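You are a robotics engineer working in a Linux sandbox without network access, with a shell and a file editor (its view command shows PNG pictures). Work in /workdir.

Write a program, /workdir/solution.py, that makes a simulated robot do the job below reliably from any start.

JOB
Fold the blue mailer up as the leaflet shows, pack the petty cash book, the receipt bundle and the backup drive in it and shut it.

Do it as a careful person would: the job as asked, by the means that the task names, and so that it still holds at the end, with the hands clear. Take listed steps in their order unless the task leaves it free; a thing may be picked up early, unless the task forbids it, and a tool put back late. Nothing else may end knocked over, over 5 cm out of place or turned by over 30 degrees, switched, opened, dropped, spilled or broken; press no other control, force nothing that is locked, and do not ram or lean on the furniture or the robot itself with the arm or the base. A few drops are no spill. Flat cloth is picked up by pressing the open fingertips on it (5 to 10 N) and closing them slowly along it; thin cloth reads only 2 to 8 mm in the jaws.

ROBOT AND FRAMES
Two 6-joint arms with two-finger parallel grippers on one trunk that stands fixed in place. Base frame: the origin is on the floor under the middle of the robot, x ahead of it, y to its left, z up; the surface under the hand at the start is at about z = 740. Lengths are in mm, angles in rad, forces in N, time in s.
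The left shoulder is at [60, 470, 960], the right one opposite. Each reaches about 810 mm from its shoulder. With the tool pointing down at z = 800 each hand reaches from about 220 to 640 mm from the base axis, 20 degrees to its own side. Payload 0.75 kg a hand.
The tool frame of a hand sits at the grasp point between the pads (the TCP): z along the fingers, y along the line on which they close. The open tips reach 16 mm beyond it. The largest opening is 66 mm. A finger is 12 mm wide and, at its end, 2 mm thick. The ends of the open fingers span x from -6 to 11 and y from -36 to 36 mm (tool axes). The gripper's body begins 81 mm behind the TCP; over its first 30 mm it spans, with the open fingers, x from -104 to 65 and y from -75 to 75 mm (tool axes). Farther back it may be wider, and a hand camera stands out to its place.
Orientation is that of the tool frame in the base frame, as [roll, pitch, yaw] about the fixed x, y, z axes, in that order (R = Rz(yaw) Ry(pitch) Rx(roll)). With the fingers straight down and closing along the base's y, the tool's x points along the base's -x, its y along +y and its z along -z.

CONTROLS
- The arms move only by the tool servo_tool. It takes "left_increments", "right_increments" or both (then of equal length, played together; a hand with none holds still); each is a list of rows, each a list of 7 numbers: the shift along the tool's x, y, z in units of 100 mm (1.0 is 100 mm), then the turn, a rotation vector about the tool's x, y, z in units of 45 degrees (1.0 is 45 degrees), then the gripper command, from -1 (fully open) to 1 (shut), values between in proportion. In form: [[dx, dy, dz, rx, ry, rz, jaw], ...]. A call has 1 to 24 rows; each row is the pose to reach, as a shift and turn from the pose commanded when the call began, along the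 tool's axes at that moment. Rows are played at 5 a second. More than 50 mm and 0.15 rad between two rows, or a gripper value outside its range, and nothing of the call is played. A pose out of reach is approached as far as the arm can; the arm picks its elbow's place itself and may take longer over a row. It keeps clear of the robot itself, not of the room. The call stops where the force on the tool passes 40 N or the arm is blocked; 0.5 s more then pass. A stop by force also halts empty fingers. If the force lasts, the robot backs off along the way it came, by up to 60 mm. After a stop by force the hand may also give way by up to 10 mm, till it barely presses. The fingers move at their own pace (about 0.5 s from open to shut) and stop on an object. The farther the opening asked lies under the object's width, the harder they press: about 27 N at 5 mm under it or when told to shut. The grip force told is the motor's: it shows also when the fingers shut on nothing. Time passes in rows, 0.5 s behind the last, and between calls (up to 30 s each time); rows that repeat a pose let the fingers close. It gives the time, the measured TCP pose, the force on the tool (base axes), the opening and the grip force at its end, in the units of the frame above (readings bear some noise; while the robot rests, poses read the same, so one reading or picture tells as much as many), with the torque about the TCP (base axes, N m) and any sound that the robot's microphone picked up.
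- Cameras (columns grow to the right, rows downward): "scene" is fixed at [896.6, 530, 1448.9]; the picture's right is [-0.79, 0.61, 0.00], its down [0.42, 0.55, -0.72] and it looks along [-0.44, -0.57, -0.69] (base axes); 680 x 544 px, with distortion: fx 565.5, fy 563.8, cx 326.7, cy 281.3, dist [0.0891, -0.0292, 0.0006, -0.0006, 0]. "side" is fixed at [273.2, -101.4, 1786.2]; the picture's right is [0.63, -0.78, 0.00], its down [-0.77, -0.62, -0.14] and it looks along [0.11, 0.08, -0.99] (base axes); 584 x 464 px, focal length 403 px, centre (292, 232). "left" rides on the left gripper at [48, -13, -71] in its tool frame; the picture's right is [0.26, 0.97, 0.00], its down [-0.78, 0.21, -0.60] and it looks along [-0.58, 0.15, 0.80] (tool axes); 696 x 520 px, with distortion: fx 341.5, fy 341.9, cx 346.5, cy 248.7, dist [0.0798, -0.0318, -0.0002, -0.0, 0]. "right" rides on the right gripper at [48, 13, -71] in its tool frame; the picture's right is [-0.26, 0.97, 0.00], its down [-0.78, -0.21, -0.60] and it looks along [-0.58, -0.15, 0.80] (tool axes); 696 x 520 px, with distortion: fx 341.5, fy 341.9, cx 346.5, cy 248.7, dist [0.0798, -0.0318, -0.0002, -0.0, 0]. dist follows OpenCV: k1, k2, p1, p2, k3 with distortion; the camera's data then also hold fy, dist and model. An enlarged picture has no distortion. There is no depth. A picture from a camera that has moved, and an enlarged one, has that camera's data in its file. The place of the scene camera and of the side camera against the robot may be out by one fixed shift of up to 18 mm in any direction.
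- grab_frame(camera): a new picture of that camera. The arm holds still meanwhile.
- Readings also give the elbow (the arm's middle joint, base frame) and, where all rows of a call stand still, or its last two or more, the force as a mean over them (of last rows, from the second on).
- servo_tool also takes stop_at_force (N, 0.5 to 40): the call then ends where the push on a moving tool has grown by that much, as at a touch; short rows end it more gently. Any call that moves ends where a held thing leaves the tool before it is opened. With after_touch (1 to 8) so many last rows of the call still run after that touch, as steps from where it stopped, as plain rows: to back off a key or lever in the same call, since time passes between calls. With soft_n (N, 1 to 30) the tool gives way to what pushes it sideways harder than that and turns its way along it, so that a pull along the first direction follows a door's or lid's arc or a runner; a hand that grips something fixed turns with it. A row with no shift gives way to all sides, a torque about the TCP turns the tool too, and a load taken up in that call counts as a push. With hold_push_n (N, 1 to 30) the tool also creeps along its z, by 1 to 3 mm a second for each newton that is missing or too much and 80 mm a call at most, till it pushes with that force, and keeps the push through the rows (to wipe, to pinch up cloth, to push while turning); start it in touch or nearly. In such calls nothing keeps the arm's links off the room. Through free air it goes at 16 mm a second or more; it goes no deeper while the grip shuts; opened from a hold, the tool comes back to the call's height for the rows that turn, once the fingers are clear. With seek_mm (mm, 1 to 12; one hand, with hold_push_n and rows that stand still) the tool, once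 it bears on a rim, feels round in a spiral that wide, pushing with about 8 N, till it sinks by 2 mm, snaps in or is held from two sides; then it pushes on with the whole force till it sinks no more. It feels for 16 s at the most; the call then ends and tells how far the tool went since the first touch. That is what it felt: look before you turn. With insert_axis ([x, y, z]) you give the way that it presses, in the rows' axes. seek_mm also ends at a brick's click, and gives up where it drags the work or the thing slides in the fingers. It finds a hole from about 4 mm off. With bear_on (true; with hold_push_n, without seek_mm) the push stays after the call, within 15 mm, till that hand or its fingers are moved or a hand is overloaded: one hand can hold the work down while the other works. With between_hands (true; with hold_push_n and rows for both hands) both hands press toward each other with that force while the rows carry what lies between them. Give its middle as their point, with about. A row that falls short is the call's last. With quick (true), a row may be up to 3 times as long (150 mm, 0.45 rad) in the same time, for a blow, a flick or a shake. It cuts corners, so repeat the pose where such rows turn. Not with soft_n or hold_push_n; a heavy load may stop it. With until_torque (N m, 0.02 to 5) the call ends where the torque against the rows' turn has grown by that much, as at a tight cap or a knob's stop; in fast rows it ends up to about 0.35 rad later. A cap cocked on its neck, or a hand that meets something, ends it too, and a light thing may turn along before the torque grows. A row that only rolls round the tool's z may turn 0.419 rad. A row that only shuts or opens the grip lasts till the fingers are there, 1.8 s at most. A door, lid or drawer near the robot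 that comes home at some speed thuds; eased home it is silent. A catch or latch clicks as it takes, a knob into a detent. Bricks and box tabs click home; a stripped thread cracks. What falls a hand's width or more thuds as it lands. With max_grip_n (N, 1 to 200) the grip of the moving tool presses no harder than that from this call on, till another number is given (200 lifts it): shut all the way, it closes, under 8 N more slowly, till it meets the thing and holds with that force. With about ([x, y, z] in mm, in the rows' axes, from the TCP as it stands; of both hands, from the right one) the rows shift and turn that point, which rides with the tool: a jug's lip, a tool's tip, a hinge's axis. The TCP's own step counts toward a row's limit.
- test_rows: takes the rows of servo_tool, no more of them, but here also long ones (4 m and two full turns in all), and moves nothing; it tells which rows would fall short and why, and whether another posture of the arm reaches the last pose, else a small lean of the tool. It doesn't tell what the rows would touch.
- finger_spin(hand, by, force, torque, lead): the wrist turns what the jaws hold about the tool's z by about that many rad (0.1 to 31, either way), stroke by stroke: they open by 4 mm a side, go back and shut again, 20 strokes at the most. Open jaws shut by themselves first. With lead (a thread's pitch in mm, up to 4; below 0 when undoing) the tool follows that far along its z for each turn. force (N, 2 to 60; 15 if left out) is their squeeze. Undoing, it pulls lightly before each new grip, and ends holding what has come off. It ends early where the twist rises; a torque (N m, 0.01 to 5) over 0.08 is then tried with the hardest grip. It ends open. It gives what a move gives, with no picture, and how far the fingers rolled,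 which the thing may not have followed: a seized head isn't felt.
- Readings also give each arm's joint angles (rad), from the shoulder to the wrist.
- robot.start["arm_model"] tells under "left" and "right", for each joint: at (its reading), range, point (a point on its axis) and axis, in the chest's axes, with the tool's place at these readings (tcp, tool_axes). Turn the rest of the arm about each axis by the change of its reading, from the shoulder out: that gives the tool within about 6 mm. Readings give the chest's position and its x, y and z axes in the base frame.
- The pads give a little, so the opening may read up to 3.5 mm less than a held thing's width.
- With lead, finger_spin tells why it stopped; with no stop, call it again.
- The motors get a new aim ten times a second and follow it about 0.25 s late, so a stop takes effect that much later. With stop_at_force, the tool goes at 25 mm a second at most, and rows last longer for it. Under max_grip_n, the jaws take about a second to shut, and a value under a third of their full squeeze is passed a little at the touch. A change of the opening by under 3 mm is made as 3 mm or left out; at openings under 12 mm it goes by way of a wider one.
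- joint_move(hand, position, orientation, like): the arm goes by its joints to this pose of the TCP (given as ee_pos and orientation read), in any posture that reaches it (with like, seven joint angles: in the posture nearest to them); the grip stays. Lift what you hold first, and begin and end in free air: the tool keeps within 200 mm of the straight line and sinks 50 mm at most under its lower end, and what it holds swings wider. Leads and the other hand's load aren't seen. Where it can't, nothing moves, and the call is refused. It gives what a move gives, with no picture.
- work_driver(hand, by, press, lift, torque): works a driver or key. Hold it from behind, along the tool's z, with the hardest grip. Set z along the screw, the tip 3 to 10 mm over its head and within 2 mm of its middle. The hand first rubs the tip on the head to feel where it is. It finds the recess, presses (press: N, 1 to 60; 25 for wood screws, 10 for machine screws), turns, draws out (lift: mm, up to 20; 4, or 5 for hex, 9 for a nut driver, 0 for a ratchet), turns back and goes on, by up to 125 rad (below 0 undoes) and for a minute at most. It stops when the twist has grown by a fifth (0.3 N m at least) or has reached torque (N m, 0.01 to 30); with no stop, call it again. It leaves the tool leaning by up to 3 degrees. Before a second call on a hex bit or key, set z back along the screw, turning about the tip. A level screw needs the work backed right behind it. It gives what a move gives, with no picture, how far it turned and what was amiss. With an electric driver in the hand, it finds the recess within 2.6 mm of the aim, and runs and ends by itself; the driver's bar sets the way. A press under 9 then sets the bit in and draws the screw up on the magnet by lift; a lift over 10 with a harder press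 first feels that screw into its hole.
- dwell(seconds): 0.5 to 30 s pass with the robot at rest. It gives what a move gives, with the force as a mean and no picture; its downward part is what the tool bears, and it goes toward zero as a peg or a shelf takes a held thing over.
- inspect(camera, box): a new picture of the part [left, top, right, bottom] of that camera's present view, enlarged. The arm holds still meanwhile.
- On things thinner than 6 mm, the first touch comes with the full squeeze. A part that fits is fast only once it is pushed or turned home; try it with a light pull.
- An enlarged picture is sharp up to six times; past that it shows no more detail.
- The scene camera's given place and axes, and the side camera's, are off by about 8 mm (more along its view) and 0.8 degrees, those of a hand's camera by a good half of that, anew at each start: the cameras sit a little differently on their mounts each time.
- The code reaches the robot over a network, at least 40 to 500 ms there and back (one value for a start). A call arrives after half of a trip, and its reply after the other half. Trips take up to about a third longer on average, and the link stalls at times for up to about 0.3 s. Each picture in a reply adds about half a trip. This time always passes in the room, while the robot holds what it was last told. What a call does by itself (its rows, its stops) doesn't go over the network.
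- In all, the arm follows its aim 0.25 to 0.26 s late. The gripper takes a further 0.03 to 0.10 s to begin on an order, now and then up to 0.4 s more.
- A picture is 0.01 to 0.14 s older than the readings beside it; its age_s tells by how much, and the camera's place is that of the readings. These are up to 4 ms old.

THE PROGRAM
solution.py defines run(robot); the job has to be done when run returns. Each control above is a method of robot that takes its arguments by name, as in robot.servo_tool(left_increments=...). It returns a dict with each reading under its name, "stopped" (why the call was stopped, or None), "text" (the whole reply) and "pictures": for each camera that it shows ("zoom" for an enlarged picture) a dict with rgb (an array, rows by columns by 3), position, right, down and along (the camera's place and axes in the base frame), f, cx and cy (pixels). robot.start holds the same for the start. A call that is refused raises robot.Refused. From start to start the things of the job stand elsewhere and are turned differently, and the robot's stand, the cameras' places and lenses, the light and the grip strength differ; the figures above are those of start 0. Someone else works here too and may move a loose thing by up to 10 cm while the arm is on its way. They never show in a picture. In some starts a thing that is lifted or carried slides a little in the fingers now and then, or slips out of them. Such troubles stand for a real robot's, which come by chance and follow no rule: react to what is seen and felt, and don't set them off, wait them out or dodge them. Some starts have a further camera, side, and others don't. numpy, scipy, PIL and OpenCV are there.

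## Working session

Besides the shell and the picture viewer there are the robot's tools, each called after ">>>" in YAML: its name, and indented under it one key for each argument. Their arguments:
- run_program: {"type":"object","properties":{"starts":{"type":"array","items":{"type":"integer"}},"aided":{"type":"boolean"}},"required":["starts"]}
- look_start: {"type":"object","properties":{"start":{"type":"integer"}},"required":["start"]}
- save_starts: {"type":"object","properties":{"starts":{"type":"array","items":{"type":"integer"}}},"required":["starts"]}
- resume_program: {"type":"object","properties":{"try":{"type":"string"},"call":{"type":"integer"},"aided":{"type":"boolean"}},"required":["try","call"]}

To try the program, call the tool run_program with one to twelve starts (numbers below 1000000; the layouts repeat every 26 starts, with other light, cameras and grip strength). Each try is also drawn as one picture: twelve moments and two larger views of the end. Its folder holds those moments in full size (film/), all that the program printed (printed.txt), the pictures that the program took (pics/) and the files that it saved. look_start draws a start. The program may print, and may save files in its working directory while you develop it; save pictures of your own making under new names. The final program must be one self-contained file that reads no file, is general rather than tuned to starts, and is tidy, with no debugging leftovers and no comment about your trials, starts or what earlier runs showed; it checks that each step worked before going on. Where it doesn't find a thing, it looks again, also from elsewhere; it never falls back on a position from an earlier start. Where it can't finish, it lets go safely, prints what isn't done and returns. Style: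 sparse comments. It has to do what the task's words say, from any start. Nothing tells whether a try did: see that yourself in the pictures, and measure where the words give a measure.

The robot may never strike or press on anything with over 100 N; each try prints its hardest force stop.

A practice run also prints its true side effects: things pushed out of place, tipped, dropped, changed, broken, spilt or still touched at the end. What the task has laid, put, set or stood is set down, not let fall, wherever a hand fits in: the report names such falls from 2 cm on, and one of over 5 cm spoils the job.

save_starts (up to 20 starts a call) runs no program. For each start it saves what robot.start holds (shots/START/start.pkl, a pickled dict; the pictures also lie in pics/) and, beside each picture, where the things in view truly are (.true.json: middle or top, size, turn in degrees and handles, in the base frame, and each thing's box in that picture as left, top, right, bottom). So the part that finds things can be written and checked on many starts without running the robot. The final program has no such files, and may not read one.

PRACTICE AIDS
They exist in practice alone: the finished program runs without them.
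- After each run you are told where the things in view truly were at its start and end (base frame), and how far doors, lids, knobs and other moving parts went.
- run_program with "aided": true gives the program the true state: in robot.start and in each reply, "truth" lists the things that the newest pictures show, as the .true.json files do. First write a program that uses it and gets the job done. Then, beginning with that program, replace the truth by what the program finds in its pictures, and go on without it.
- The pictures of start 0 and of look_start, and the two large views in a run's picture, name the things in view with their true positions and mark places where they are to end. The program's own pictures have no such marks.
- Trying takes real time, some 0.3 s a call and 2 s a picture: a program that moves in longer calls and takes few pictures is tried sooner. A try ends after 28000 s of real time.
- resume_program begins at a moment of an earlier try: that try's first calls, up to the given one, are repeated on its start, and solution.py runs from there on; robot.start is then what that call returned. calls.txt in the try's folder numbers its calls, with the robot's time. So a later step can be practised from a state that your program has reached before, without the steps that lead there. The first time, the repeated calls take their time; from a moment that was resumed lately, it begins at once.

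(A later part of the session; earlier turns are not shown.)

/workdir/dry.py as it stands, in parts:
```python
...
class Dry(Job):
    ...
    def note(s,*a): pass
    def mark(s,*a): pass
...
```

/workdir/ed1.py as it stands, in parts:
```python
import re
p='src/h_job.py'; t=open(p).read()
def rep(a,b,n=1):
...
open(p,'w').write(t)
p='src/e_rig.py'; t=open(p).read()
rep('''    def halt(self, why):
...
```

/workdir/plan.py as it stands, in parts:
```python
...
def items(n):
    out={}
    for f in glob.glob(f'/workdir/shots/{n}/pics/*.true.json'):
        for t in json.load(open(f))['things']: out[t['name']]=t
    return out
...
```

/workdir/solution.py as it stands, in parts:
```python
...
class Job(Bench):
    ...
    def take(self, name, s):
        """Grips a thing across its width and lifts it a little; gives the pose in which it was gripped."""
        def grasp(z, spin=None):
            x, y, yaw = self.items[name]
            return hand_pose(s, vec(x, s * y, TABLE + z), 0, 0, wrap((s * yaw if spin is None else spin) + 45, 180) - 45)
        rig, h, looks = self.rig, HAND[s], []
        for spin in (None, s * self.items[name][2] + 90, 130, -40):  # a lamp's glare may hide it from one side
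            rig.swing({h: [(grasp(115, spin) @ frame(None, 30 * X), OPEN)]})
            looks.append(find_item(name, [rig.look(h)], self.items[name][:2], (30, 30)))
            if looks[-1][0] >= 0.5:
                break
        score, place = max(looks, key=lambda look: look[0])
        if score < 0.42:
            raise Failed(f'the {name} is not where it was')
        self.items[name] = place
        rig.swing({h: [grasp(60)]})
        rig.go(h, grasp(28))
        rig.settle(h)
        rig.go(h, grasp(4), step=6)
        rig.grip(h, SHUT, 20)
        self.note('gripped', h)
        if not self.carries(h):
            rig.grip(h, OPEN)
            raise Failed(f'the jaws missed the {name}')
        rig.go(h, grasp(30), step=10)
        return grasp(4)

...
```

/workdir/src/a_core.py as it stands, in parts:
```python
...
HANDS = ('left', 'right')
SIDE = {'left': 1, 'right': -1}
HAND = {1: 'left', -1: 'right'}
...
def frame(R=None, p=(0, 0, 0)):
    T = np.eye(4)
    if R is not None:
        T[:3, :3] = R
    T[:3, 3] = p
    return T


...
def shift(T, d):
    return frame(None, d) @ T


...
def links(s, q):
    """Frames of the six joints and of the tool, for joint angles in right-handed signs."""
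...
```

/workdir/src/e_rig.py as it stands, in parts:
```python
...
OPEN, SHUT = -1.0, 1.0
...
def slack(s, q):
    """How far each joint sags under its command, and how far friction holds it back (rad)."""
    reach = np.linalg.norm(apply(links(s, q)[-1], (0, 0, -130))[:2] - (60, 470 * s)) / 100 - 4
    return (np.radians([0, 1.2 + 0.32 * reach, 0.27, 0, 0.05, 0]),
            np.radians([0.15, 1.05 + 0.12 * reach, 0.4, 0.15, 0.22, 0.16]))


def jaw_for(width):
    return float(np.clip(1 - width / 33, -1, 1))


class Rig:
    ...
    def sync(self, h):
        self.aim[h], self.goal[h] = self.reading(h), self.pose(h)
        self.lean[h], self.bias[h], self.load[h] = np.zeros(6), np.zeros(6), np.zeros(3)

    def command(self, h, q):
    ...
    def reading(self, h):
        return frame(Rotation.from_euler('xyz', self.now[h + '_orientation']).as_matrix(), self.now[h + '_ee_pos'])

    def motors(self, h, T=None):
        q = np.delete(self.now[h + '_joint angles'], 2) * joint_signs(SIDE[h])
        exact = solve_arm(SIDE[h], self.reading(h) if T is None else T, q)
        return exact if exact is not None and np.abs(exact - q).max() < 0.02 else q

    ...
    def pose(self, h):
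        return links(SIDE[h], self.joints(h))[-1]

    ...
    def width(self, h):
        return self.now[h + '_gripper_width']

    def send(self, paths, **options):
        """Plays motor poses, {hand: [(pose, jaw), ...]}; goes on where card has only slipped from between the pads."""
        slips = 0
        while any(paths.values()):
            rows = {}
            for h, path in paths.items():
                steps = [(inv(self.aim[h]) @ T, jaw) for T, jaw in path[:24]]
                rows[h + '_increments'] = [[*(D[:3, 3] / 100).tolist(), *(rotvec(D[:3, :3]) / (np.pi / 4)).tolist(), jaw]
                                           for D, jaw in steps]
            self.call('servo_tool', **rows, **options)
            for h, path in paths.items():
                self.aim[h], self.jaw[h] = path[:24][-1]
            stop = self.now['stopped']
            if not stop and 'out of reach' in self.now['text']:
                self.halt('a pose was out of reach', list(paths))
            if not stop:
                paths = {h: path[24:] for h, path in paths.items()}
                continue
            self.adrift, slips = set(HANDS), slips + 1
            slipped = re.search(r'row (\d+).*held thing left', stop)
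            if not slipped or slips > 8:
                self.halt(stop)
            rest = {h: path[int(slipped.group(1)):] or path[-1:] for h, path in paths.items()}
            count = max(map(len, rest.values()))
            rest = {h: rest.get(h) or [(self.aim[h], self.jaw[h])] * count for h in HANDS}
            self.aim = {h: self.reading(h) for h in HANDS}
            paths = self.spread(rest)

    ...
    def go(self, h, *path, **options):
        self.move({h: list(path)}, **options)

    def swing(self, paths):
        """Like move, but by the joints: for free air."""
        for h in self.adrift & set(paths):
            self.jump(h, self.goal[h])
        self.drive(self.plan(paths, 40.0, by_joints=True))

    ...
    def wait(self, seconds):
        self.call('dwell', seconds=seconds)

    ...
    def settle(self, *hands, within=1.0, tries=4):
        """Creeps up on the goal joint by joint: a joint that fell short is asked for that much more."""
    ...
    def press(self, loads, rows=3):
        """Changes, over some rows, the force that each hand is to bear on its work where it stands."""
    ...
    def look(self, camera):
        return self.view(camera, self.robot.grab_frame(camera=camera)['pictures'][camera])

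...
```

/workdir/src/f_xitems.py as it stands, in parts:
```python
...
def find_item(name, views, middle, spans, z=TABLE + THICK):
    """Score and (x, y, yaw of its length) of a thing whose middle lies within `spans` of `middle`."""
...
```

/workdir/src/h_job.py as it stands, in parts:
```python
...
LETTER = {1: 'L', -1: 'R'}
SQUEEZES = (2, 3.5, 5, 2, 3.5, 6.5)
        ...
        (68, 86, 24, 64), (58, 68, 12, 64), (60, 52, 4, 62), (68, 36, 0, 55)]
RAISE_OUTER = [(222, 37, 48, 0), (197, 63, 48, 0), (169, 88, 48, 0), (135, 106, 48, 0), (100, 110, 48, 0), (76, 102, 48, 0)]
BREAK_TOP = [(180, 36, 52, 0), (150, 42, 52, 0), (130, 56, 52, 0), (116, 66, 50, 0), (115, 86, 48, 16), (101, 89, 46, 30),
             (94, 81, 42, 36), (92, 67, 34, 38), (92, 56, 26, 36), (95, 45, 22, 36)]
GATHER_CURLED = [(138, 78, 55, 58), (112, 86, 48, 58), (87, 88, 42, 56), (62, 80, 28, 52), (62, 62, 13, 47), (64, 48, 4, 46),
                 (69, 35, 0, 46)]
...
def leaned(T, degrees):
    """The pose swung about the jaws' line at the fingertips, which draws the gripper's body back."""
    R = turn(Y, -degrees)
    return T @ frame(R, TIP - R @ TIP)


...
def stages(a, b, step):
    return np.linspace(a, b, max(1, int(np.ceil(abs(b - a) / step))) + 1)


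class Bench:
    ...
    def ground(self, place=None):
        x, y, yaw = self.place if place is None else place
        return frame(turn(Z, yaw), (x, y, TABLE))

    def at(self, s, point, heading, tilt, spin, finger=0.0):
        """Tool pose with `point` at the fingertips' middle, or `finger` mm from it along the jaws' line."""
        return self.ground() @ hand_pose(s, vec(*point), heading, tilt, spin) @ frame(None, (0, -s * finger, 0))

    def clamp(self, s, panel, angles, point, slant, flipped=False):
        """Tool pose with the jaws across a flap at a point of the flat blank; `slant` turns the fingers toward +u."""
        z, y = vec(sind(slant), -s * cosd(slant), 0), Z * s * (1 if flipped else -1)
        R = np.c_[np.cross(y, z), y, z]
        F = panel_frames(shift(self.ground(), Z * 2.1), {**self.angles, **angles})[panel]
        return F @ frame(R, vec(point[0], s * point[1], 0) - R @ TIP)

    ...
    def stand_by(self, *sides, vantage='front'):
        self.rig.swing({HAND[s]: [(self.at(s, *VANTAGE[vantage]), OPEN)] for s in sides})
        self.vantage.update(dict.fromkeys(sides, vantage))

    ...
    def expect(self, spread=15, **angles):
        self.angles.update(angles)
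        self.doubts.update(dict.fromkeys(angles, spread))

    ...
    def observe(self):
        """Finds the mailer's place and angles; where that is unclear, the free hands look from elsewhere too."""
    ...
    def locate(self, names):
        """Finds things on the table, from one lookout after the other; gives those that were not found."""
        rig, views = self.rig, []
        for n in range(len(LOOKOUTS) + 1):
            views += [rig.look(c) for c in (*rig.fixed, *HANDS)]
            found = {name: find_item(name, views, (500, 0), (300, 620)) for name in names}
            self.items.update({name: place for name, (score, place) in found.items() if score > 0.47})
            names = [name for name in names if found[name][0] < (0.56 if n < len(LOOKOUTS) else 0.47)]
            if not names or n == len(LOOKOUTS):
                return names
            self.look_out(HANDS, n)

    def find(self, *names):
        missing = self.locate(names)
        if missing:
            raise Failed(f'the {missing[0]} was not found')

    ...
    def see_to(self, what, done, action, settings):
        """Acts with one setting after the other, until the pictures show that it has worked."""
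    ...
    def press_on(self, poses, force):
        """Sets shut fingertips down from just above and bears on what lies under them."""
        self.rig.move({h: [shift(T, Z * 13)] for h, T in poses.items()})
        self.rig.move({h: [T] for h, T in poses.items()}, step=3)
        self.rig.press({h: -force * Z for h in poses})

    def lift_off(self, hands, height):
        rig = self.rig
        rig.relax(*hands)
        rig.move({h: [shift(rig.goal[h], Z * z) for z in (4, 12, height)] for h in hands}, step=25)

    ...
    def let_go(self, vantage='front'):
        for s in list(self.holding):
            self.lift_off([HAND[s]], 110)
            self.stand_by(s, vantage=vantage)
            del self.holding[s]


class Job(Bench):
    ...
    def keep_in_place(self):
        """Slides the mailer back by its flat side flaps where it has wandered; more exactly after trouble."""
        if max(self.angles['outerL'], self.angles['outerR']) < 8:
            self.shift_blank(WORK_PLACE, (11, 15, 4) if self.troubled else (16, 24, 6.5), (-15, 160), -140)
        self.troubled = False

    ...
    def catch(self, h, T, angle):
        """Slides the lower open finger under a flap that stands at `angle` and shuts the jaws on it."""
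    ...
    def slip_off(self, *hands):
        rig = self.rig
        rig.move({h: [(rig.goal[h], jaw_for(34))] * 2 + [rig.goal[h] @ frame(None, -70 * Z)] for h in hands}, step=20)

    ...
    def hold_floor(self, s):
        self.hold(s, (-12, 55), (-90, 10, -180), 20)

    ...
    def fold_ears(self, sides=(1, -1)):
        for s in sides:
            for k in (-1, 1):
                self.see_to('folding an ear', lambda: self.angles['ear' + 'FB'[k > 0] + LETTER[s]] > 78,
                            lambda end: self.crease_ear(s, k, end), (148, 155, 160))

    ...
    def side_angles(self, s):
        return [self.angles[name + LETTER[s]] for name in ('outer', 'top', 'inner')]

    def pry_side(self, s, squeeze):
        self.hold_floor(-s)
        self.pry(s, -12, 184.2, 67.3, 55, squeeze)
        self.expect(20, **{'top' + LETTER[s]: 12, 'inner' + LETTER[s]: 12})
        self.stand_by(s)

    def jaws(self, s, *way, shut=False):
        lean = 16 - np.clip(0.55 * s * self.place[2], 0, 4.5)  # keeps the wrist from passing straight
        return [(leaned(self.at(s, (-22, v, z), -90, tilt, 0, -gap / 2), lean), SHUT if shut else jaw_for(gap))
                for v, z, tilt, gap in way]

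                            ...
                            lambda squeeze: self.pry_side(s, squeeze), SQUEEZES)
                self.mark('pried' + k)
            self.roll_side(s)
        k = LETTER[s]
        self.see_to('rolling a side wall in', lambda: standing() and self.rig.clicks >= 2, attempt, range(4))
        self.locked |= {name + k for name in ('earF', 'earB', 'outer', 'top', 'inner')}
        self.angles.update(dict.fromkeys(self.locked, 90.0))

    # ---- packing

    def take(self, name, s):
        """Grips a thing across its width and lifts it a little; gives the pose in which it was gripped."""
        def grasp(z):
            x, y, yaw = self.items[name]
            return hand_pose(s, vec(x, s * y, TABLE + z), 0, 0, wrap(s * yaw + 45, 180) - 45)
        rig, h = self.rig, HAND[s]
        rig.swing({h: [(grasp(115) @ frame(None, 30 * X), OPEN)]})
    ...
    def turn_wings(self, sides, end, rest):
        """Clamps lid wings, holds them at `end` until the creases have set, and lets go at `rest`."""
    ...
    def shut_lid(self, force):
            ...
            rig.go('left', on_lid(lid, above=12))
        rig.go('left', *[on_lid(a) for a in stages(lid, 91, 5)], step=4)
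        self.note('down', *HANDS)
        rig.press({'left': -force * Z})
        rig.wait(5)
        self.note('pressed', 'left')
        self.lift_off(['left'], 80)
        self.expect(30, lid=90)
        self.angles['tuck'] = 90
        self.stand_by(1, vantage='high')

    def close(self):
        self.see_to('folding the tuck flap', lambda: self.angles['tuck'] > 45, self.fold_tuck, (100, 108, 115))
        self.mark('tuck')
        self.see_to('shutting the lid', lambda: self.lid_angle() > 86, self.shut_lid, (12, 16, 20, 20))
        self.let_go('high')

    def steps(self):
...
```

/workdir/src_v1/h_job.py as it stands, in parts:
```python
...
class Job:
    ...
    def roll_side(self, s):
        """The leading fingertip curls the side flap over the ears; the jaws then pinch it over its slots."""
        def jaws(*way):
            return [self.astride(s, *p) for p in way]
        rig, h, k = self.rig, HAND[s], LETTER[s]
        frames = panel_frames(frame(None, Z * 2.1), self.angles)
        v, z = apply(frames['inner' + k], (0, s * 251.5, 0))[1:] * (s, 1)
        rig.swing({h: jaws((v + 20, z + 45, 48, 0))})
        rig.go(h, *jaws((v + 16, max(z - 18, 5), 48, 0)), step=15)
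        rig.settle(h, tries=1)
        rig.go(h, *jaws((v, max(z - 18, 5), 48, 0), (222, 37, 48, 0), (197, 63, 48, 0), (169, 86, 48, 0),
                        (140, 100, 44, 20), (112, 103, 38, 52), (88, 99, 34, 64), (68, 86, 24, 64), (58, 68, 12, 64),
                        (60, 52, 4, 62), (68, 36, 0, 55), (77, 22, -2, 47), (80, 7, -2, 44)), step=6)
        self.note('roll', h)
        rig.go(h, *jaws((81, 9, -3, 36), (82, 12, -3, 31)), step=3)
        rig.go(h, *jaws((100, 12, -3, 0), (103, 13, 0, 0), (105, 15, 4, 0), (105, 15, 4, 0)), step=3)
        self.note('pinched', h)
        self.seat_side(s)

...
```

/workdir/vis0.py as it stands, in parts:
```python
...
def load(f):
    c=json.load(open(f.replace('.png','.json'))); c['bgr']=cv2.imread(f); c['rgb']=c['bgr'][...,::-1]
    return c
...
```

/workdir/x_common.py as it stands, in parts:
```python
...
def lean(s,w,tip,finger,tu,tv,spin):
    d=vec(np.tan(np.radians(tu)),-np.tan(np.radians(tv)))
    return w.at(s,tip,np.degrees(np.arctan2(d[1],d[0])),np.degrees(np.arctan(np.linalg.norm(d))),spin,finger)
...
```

```bash
cd /workdir; rm -rf src_v3; cp -r src src_v3; grep -c "squaring the walls 1" runs/05[013]_*/trace.txt | grep -v ":0"; python3 - <<'EOF'
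def edit(p,pairs):
    s=open(p).read()
    for a,b in pairs:
        assert s.count(a)==1,(a,s.count(a))
        s=s.replace(a,b)
    open(p,'w').write(s)
edit('src/e_rig.py',[
("""        self.aim[h], self.goal[h] = self.reading(h), self.pose(h)
        self.lean[h], self.bias[h], self.load[h] = np.zeros(6), np.zeros(6), np.zeros(3)
""","""        self.aim[h], self.goal[h] = self.resting_aim(h), self.pose(h)
        self.lean[h], self.bias[h], self.load[h] = np.zeros(6), np.zeros(6), np.zeros(3)

    def resting_aim(self, h):
        \"\"\"The commanded pose after a stop: the one under which the sagging arm stays where it is.\"\"\"
        q = self.motors(h)
        return links(SIDE[h], q - slack(SIDE[h], q)[0])[-1]
"""),
("self.aim = {h: self.reading(h) for h in HANDS}","self.aim = {h: self.resting_aim(h) for h in HANDS}")])
s=open('src/h_job.py').read()
i=s.index("    def jaws(self, s, *way"); j=s.index("    # ---- packing")
s=s[:i]+'''    def side_lean(self, s):
        return 16 - np.clip(0.55 * s * self.place[2], 0, 4.5)  # keeps the wrist from passing straight

    def raise_outer(self, s, end):
        """Clamps the lifted end of a side flap and draws the outer wall up by it."""
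        def grip(a):
            bend = np.interp(a, [0, 75], [22, 13])
            return self.clamp(s, 'inner' + k, {'outer' + k: a, 'top' + k: bend, 'inner' + k: bend}, (-22, 222), self.side_lean(s))
        rig, h, k, angles = self.rig, HAND[s], LETTER[s], self.side_angles(s)
        self.see_to('lifting a side flap', lambda: sum(self.side_angles(s)) > 15, lambda force: self.pry_side(s, force), SQUEEZES)
        self.mark('pried' + k)
        self.hold_floor(-s)
        angles = self.side_angles(s)
        begin = angles[0] * (angles[0] > 8)
        self.catch(h, grip(begin), sum(angles))
        self.expect(30, **{'outer' + k: 44, 'top' + k: 17, 'inner' + k: 17})
        rig.go(h, *[grip(a) for a in stages(begin, end, 8)], step=10)
        rig.wait(4)
        self.note('outer held', *HANDS)
        rig.go(h, *[grip(a) for a in stages(end, 46, 10)], step=14)
        self.slip_off(h)
        self.stand_by(s)

    def jaws(self, s, *way, shut=False):
        return [(leaned(self.at(s, (-22, v, z), -90, tilt, 0, -gap / 2), self.side_lean(s)), SHUT if shut else jaw_for(gap))
                for v, z, tilt, gap in way]

    def curl_side(self, s):
        """The leading fingertip curls the side flap over the ears, until it hangs between the jaws."""
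        rig, h, fresh = self.rig, HAND[s], sum(self.side_angles(s)[1:]) < 65
        way = BREAK_TOP if fresh else GATHER_CURLED
        rig.swing({h: self.jaws(s, np.add(way[0], (49, 60, 0, 0)))})
        rig.go(h, *self.jaws(s, way[0]), step=15)
        rig.settle(h, tries=1)
        rig.go(h, *self.jaws(s, *way[1:]), step=6)
        if fresh:
            rig.wait(3.5)
            self.note('top held', h)
            rig.go(h, *self.jaws(s, (77, 53, 16, 46), (64, 54, 8, 60), (60, 52, 4, 62), (68, 36, 0, 55)), step=6)

    def roll_side(self, s):
        """Curls the flap, pinches it and rocks its tabs into their slots."""
        rig, h, names = self.rig, HAND[s], [name + LETTER[s] for name in ('outer', 'top', 'inner')]
        self.hold_floor(-s)
        self.doubts.update(dict.fromkeys(names, 50))
        self.curl_side(s)
        rig.go(h, *self.jaws(s, (77, 22, -2, 47), (80, 7, -2, 44)), step=6)
        self.angles.update(dict.fromkeys(names, 90))
        self.note('roll', h)
        rig.go(h, *self.jaws(s, (81, 9, -3, 36), (82, 12, -3, 31), (100, 12, -3, 0), (103, 13, 0, 0), *[(105, 15, 2, 0)] * 2), step=3)
        self.note('pinched', h)
        for tilt, outward, down in ((-8, 3, 10), (-13, 6, 15)):
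            if rig.clicks < 2:
                rig.press({h: s * outward * self.ground()[:3, 1] - down * Z}, rows=2)
                rig.go(h, *self.jaws(s, *[(100.5, 14 + tilt / 4, tilt, 5.5 - tilt)] * 3, shut=True), step=3)
                self.note('rocked', h)
        rig.press({h: -6 * Z}, rows=2)  # with no load at all the hand would lift the box
        rig.grip(h, jaw_for(rig.width(h) + 16))
        rig.load[h] = np.zeros(3)
        rig.go(h, *self.jaws(s, (88, 20, 0, 34), (88, 100, 0, 34)), step=15)
        self.stand_by(s)

    def press_side(self, s):
        self.hold_floor(-s)
        h, T = HAND[s], leaned(self.at(s, (-5, 103, 73), -90, 0, 0), 25)
        self.rig.swing({h: [(shift(T, Z * 50), SHUT)]})
        self.press_on({h: T}, 24)
        self.note('pressed', h)
        self.lift_off([h], 50)
        self.expect(50, **{name + LETTER[s]: 90 for name in ('outer', 'top', 'inner')})
        self.stand_by(s)

    def raise_side(self, s, again):
        self.keep_in_place()
        self.fold_ears([s])
        self.hold_floor(-s)
        with suppress(Failed):
            self.see_to('squaring the walls', lambda: min(self.angles['front'], self.angles['back']) > 86 or again,
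                        self.square_walls, [s])
        self.see_to('flattening a wing', lambda: self.angles['wing' + LETTER[s]] < 7,
                    lambda end: self.turn_wings([s], end, -2), (-18, -24, -30))
        self.see_to('raising an outer wall', lambda: self.side_angles(s)[0] > 33, lambda end: self.raise_outer(s, end),
                    (78, 82, 86))
        self.mark('raised' + LETTER[s])

    def fold_side(self, s):
        def standing():
            outer, top, inner = self.side_angles(s)
            return outer > 80 and top + inner > 160

        def attempt(n):
            if not standing():
                rig.clicks = 0
                self.raise_side(s, n)
            if rig.clicks < 2:
                self.roll_side(s)
                self.observe()
            if standing():
                self.press_side(s)
                pressed.append(n)
        rig, pressed = self.rig, []
        self.see_to('rolling a side wall in', lambda: pressed and standing() and rig.clicks >= 2, attempt, range(5))
        self.locked |= {name + LETTER[s] for name in ('earF', 'earB', 'outer', 'top', 'inner')}
        if {'outerL', 'outerR'} <= self.locked:
            self.locked |= {'front', 'back'}
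        self.angles.update(dict.fromkeys(self.locked, 90.0))

'''+s[j:]
open('src/h_job.py','w').write(s)
edit('src/h_job.py',[
("RAISE_OUTER = [(222, 37, 48, 0), (197, 63, 48, 0), (169, 88, 48, 0), (135, 106, 48, 0), (100, 110, 48, 0), (76, 102, 48, 0)]\n",""),
("        rig, h, k, angles = self.rig, HAND[s], LETTER[s], self.side_angles(s)\n","        rig, h, k = self.rig, HAND[s], LETTER[s]\n"),
("""            views += [rig.look(c) for c in (*rig.fixed, *HANDS)]
            found = {name: find_item(name, views, (500, 0), (300, 620)) for name in names}
""","""            close += [rig.look(h) for h in HANDS]
            far += [rig.look(c) for c in rig.fixed]
            found = {name: best_of(find_item(name, views, (500, 0), (300, 620)) for views in (close + far, close))
                     for name in names}
"""),
("        rig, views = self.rig, []\n","        rig, close, far = self.rig, [], []\n"),
("""        rig, h, looks = self.rig, HAND[s], []
        for spin in (None, s * self.items[name][2] + 90, 130, -40):  # a lamp's glare may hide it from one side
            rig.swing({h: [(grasp(115, spin) @ frame(None, 30 * X), OPEN)]})
            looks.append(find_item(name, [rig.look(h)], self.items[name][:2], (30, 30)))
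            if looks[-1][0] >= 0.5:
                break
        score, place = max(looks, key=lambda look: look[0])
""","""        rig, h, looks = self.rig, HAND[s], [(0, None)]
        for spin, back in ((None, 30), (None, 130), (130, 130), (45, 130), (-40, 130)):  # a lamp's glare hides it from some sides
            with suppress(Failed):
                rig.swing({h: [(grasp(115, spin) @ frame(None, back * X), OPEN)]})
                looks.append(find_item(name, [rig.look(h)], self.items[name][:2], (30, 30)))
            if looks[-1][0] >= 0.5:
                break
        score, place = best_of(looks)
"""),
("""        self.angles['tuck'] = 90
        self.stand_by(1, vantage='high')
""","""        self.angles['tuck'] = 90
        self.stand_by(1, vantage='high')
        self.let_go('high')
"""),
("""self.shut_lid, (12, 16, 20, 20))
        self.let_go('high')
""","""self.shut_lid, (12, 16, 20, 20))
"""),
])
s=open('src/f_xitems.py').read()
s+='''

def best_of(finds):
    return max(finds, key=lambda find: find[0])
'''
open('src/f_xitems.py','w').write(s)
EOF
python3 dry.py 11 3,4,5,6,7 2>&1 | tail -40; python3 corner.py 2 "(16,24,6.5)" 2>&1 | tail -30
```

```text
runs/050_start11/trace.txt:1
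runs/050_start12/trace.txt:1
runs/050_start18/trace.txt:1
471 push_back_wall:420 square_walls:494 r.d405-wingR=-2 r.rail-wingR=-3 r.bridge-wingR=6
474 push_back_wall:425 square_walls:494 r.rail-wingR=-2 r.d405-wingR=1 r.bridge-wingR=7
554 curl_side:546 roll_side:557 r.rail-innerR=-7 r.sing=12
556 curl_side:546 roll_side:557 r.sing=11 r.rail-innerR=-12 r.neck-innerR=5
563 curl_side:550 roll_side:557 r.rail-innerR=-12 r.neck-innerR=7
565 roll_side:558 attempt:607 r.rail-innerR=-5
568 roll_side:561 attempt:607 HH rail-rail=14
571 roll_side:566 attempt:607 HH rail-rail=15
572 roll_side:565 attempt:607 HH rail-rail=15
574 roll_side:566 attempt:607 r.rail-front=5 HH rail-rail=8
576 roll_side:568 attempt:607 r.rail-front=5 HH rail-rail=8
577 roll_side:569 attempt:607 r.rail-front=5 HH rail-rail=8
== 4 rolling the left side in 598 239
697 curl_side:546 roll_side:557 l.rail-innerL=-7 l.sing=12
698 curl_side:546 roll_side:557 l.sing=11 l.rail-innerL=-12 l.neck-innerL=5
705 curl_side:550 roll_side:557 l.rail-innerL=-12 l.neck-innerL=7
707 roll_side:558 attempt:607 l.rail-innerL=-5
710 roll_side:561 attempt:607 HH rail-rail=14
714 roll_side:566 attempt:607 HH rail-rail=15
715 roll_side:565 attempt:607 HH rail-rail=15
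717 roll_side:566 attempt:607 l.rail-front=4 HH rail-rail=8
718 roll_side:568 attempt:607 l.rail-front=4 HH rail-rail=8
719 roll_side:569 attempt:607 l.rail-front=4 HH rail-rail=8
== 5 packing the petty cash book 741 299
748 stand_by:83 let_go:219 r.cam-tuck=8 r.wrist-tuck=8
764 put_in:665 <lambda>:694 r.rail-lid=-1
765 put_in:667 <lambda>:694 r.rail-lid=-1
766 put_in:677 <lambda>:694 r.rail-lid=-1
770 put_in:678 <lambda>:694 r.rail-lid=-1
== 6 packing the receipt bundle 771 314
786 put_in:665 <lambda>:694 r.rail-lid=-1
787 put_in:667 <lambda>:694 r.rail-lid=-1
788 put_in:677 <lambda>:694 r.rail-lid=-1
791 put_in:678 <lambda>:694 r.rail-lid=6
== 7 packing the backup drive 793 326
807 put_in:665 <lambda>:694 l.rail-lid=5
809 put_in:667 <lambda>:694 l.rail-lid=-1
810 put_in:677 <lambda>:694 l.rail-lid=-1
813 put_in:678 <lambda>:694 l.rail-lid=5
time 814.2000000000012 338
('press_on:192 hold:213', 'rj5') nominal None worst 5.0 (-0.6, -0.6, -0.6)
('push_back_wall:420 crease_back_wall:432', 'lj1') nominal None worst 0.1 (0.6, -0.6, -0.6)
('lift_off:198 let_go:218', 'rj5') nominal None worst 6.1 (-0.6, -0.6, -0.6)
('crease_ear:473 <lambda>:486', 'lj1') nominal None worst 1.0 (np.int64(0), np.int64(0), np.int64(-1))
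('crease_ear:474 <lambda>:486', 'lj1') nominal None worst 1.0 (np.int64(0), np.int64(0), np.int64(-1))
('crease_ear:473 <lambda>:486', 'rj1') nominal None worst -0.3 (np.int64(0), np.int64(0), np.int64(1))
('crease_ear:474 <lambda>:486', 'rj1') nominal None worst -0.3 (np.int64(0), np.int64(0), np.int64(1))
('push_back_wall:419 crease_back_wall:432', 'lj1') nominal None worst 2.6 (np.int64(0), np.int64(0), np.int64(-1))
('put_in:665 <lambda>:694', 'lj1') nominal None worst 5.6 (np.int64(0), np.int64(-1), np.int64(0))
('put_in:667 <lambda>:694', 'lj1') nominal None worst 4.2 (np.int64(0), np.int64(-1), np.int64(0))
('put_in:678 <lambda>:694', 'lj1') nominal None worst 5.8 (np.int64(0), np.int64(-1), np.int64(0))
```

```bash
cd /workdir; ls; cat mk.sh; wc -l src/*.py
```

```text
__pycache__
an1.py
an2.py
c1.py
c2.py
c3.py
c4.py
c5.py
c6.py
c7.py
c8.py
cal.pkl
cal1.py
cal2.py
cal3.py
chk.py
cl.py
corner.py
dev.py
devjob.py
devtail.py
dry.py
dump.py
e1.py
e10.py
e11.py
e12.py
e13.py
e14.py
e15.py
e16.py
e17.py
e18.py
e19.py
e2.py
e20.py
e21.py
e22.py
e3.py
e4.py
e5.py
e6.py
e7.py
e8.py
e9.py
ed1.py
ed2.py
foot.py
fr.py
fr2.py
fr3.py
fr4.py
fr5.py
geo.py
hh1.py
hull.py
it0.py
it1.py
it2.py
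it3.py
it4.py
it5.py
it6.py
it7.py
ks.py
lg.py
lib0.py
locals.json
mk.sh
mont.py
ob.py
opt.py
pics
plan.py
poses.json
pr.py
runs
s1.py
s2.py
s3.py
s4.py
s5.py
s6.py
s7.py
s8.py
s9.py
shots
sim2d.py
sim3.py
solution.py
src
src_v1
src_v2
src_v3
st.py
start0
t1.py
t2.py
t3.py
t4.py
t5.py
tint.py
tk.py
tk2.py
tk3.py
tmp
vis0.py
x_common.py
#!/bin/bash
cat src/[a-y]_*.py "$@" devtail.py > solution.py; python3 -m py_compile solution.py
  141 src/a_core.py
   91 src/b_box.py
   88 src/c_view.py
  109 src/d_err.py
  266 src/e_rig.py
  189 src/f_track.py
   74 src/f_xitems.py
   59 src/g_cal.py
  826 src/h_job.py
   13 src/z_run.py
 1856 total
```

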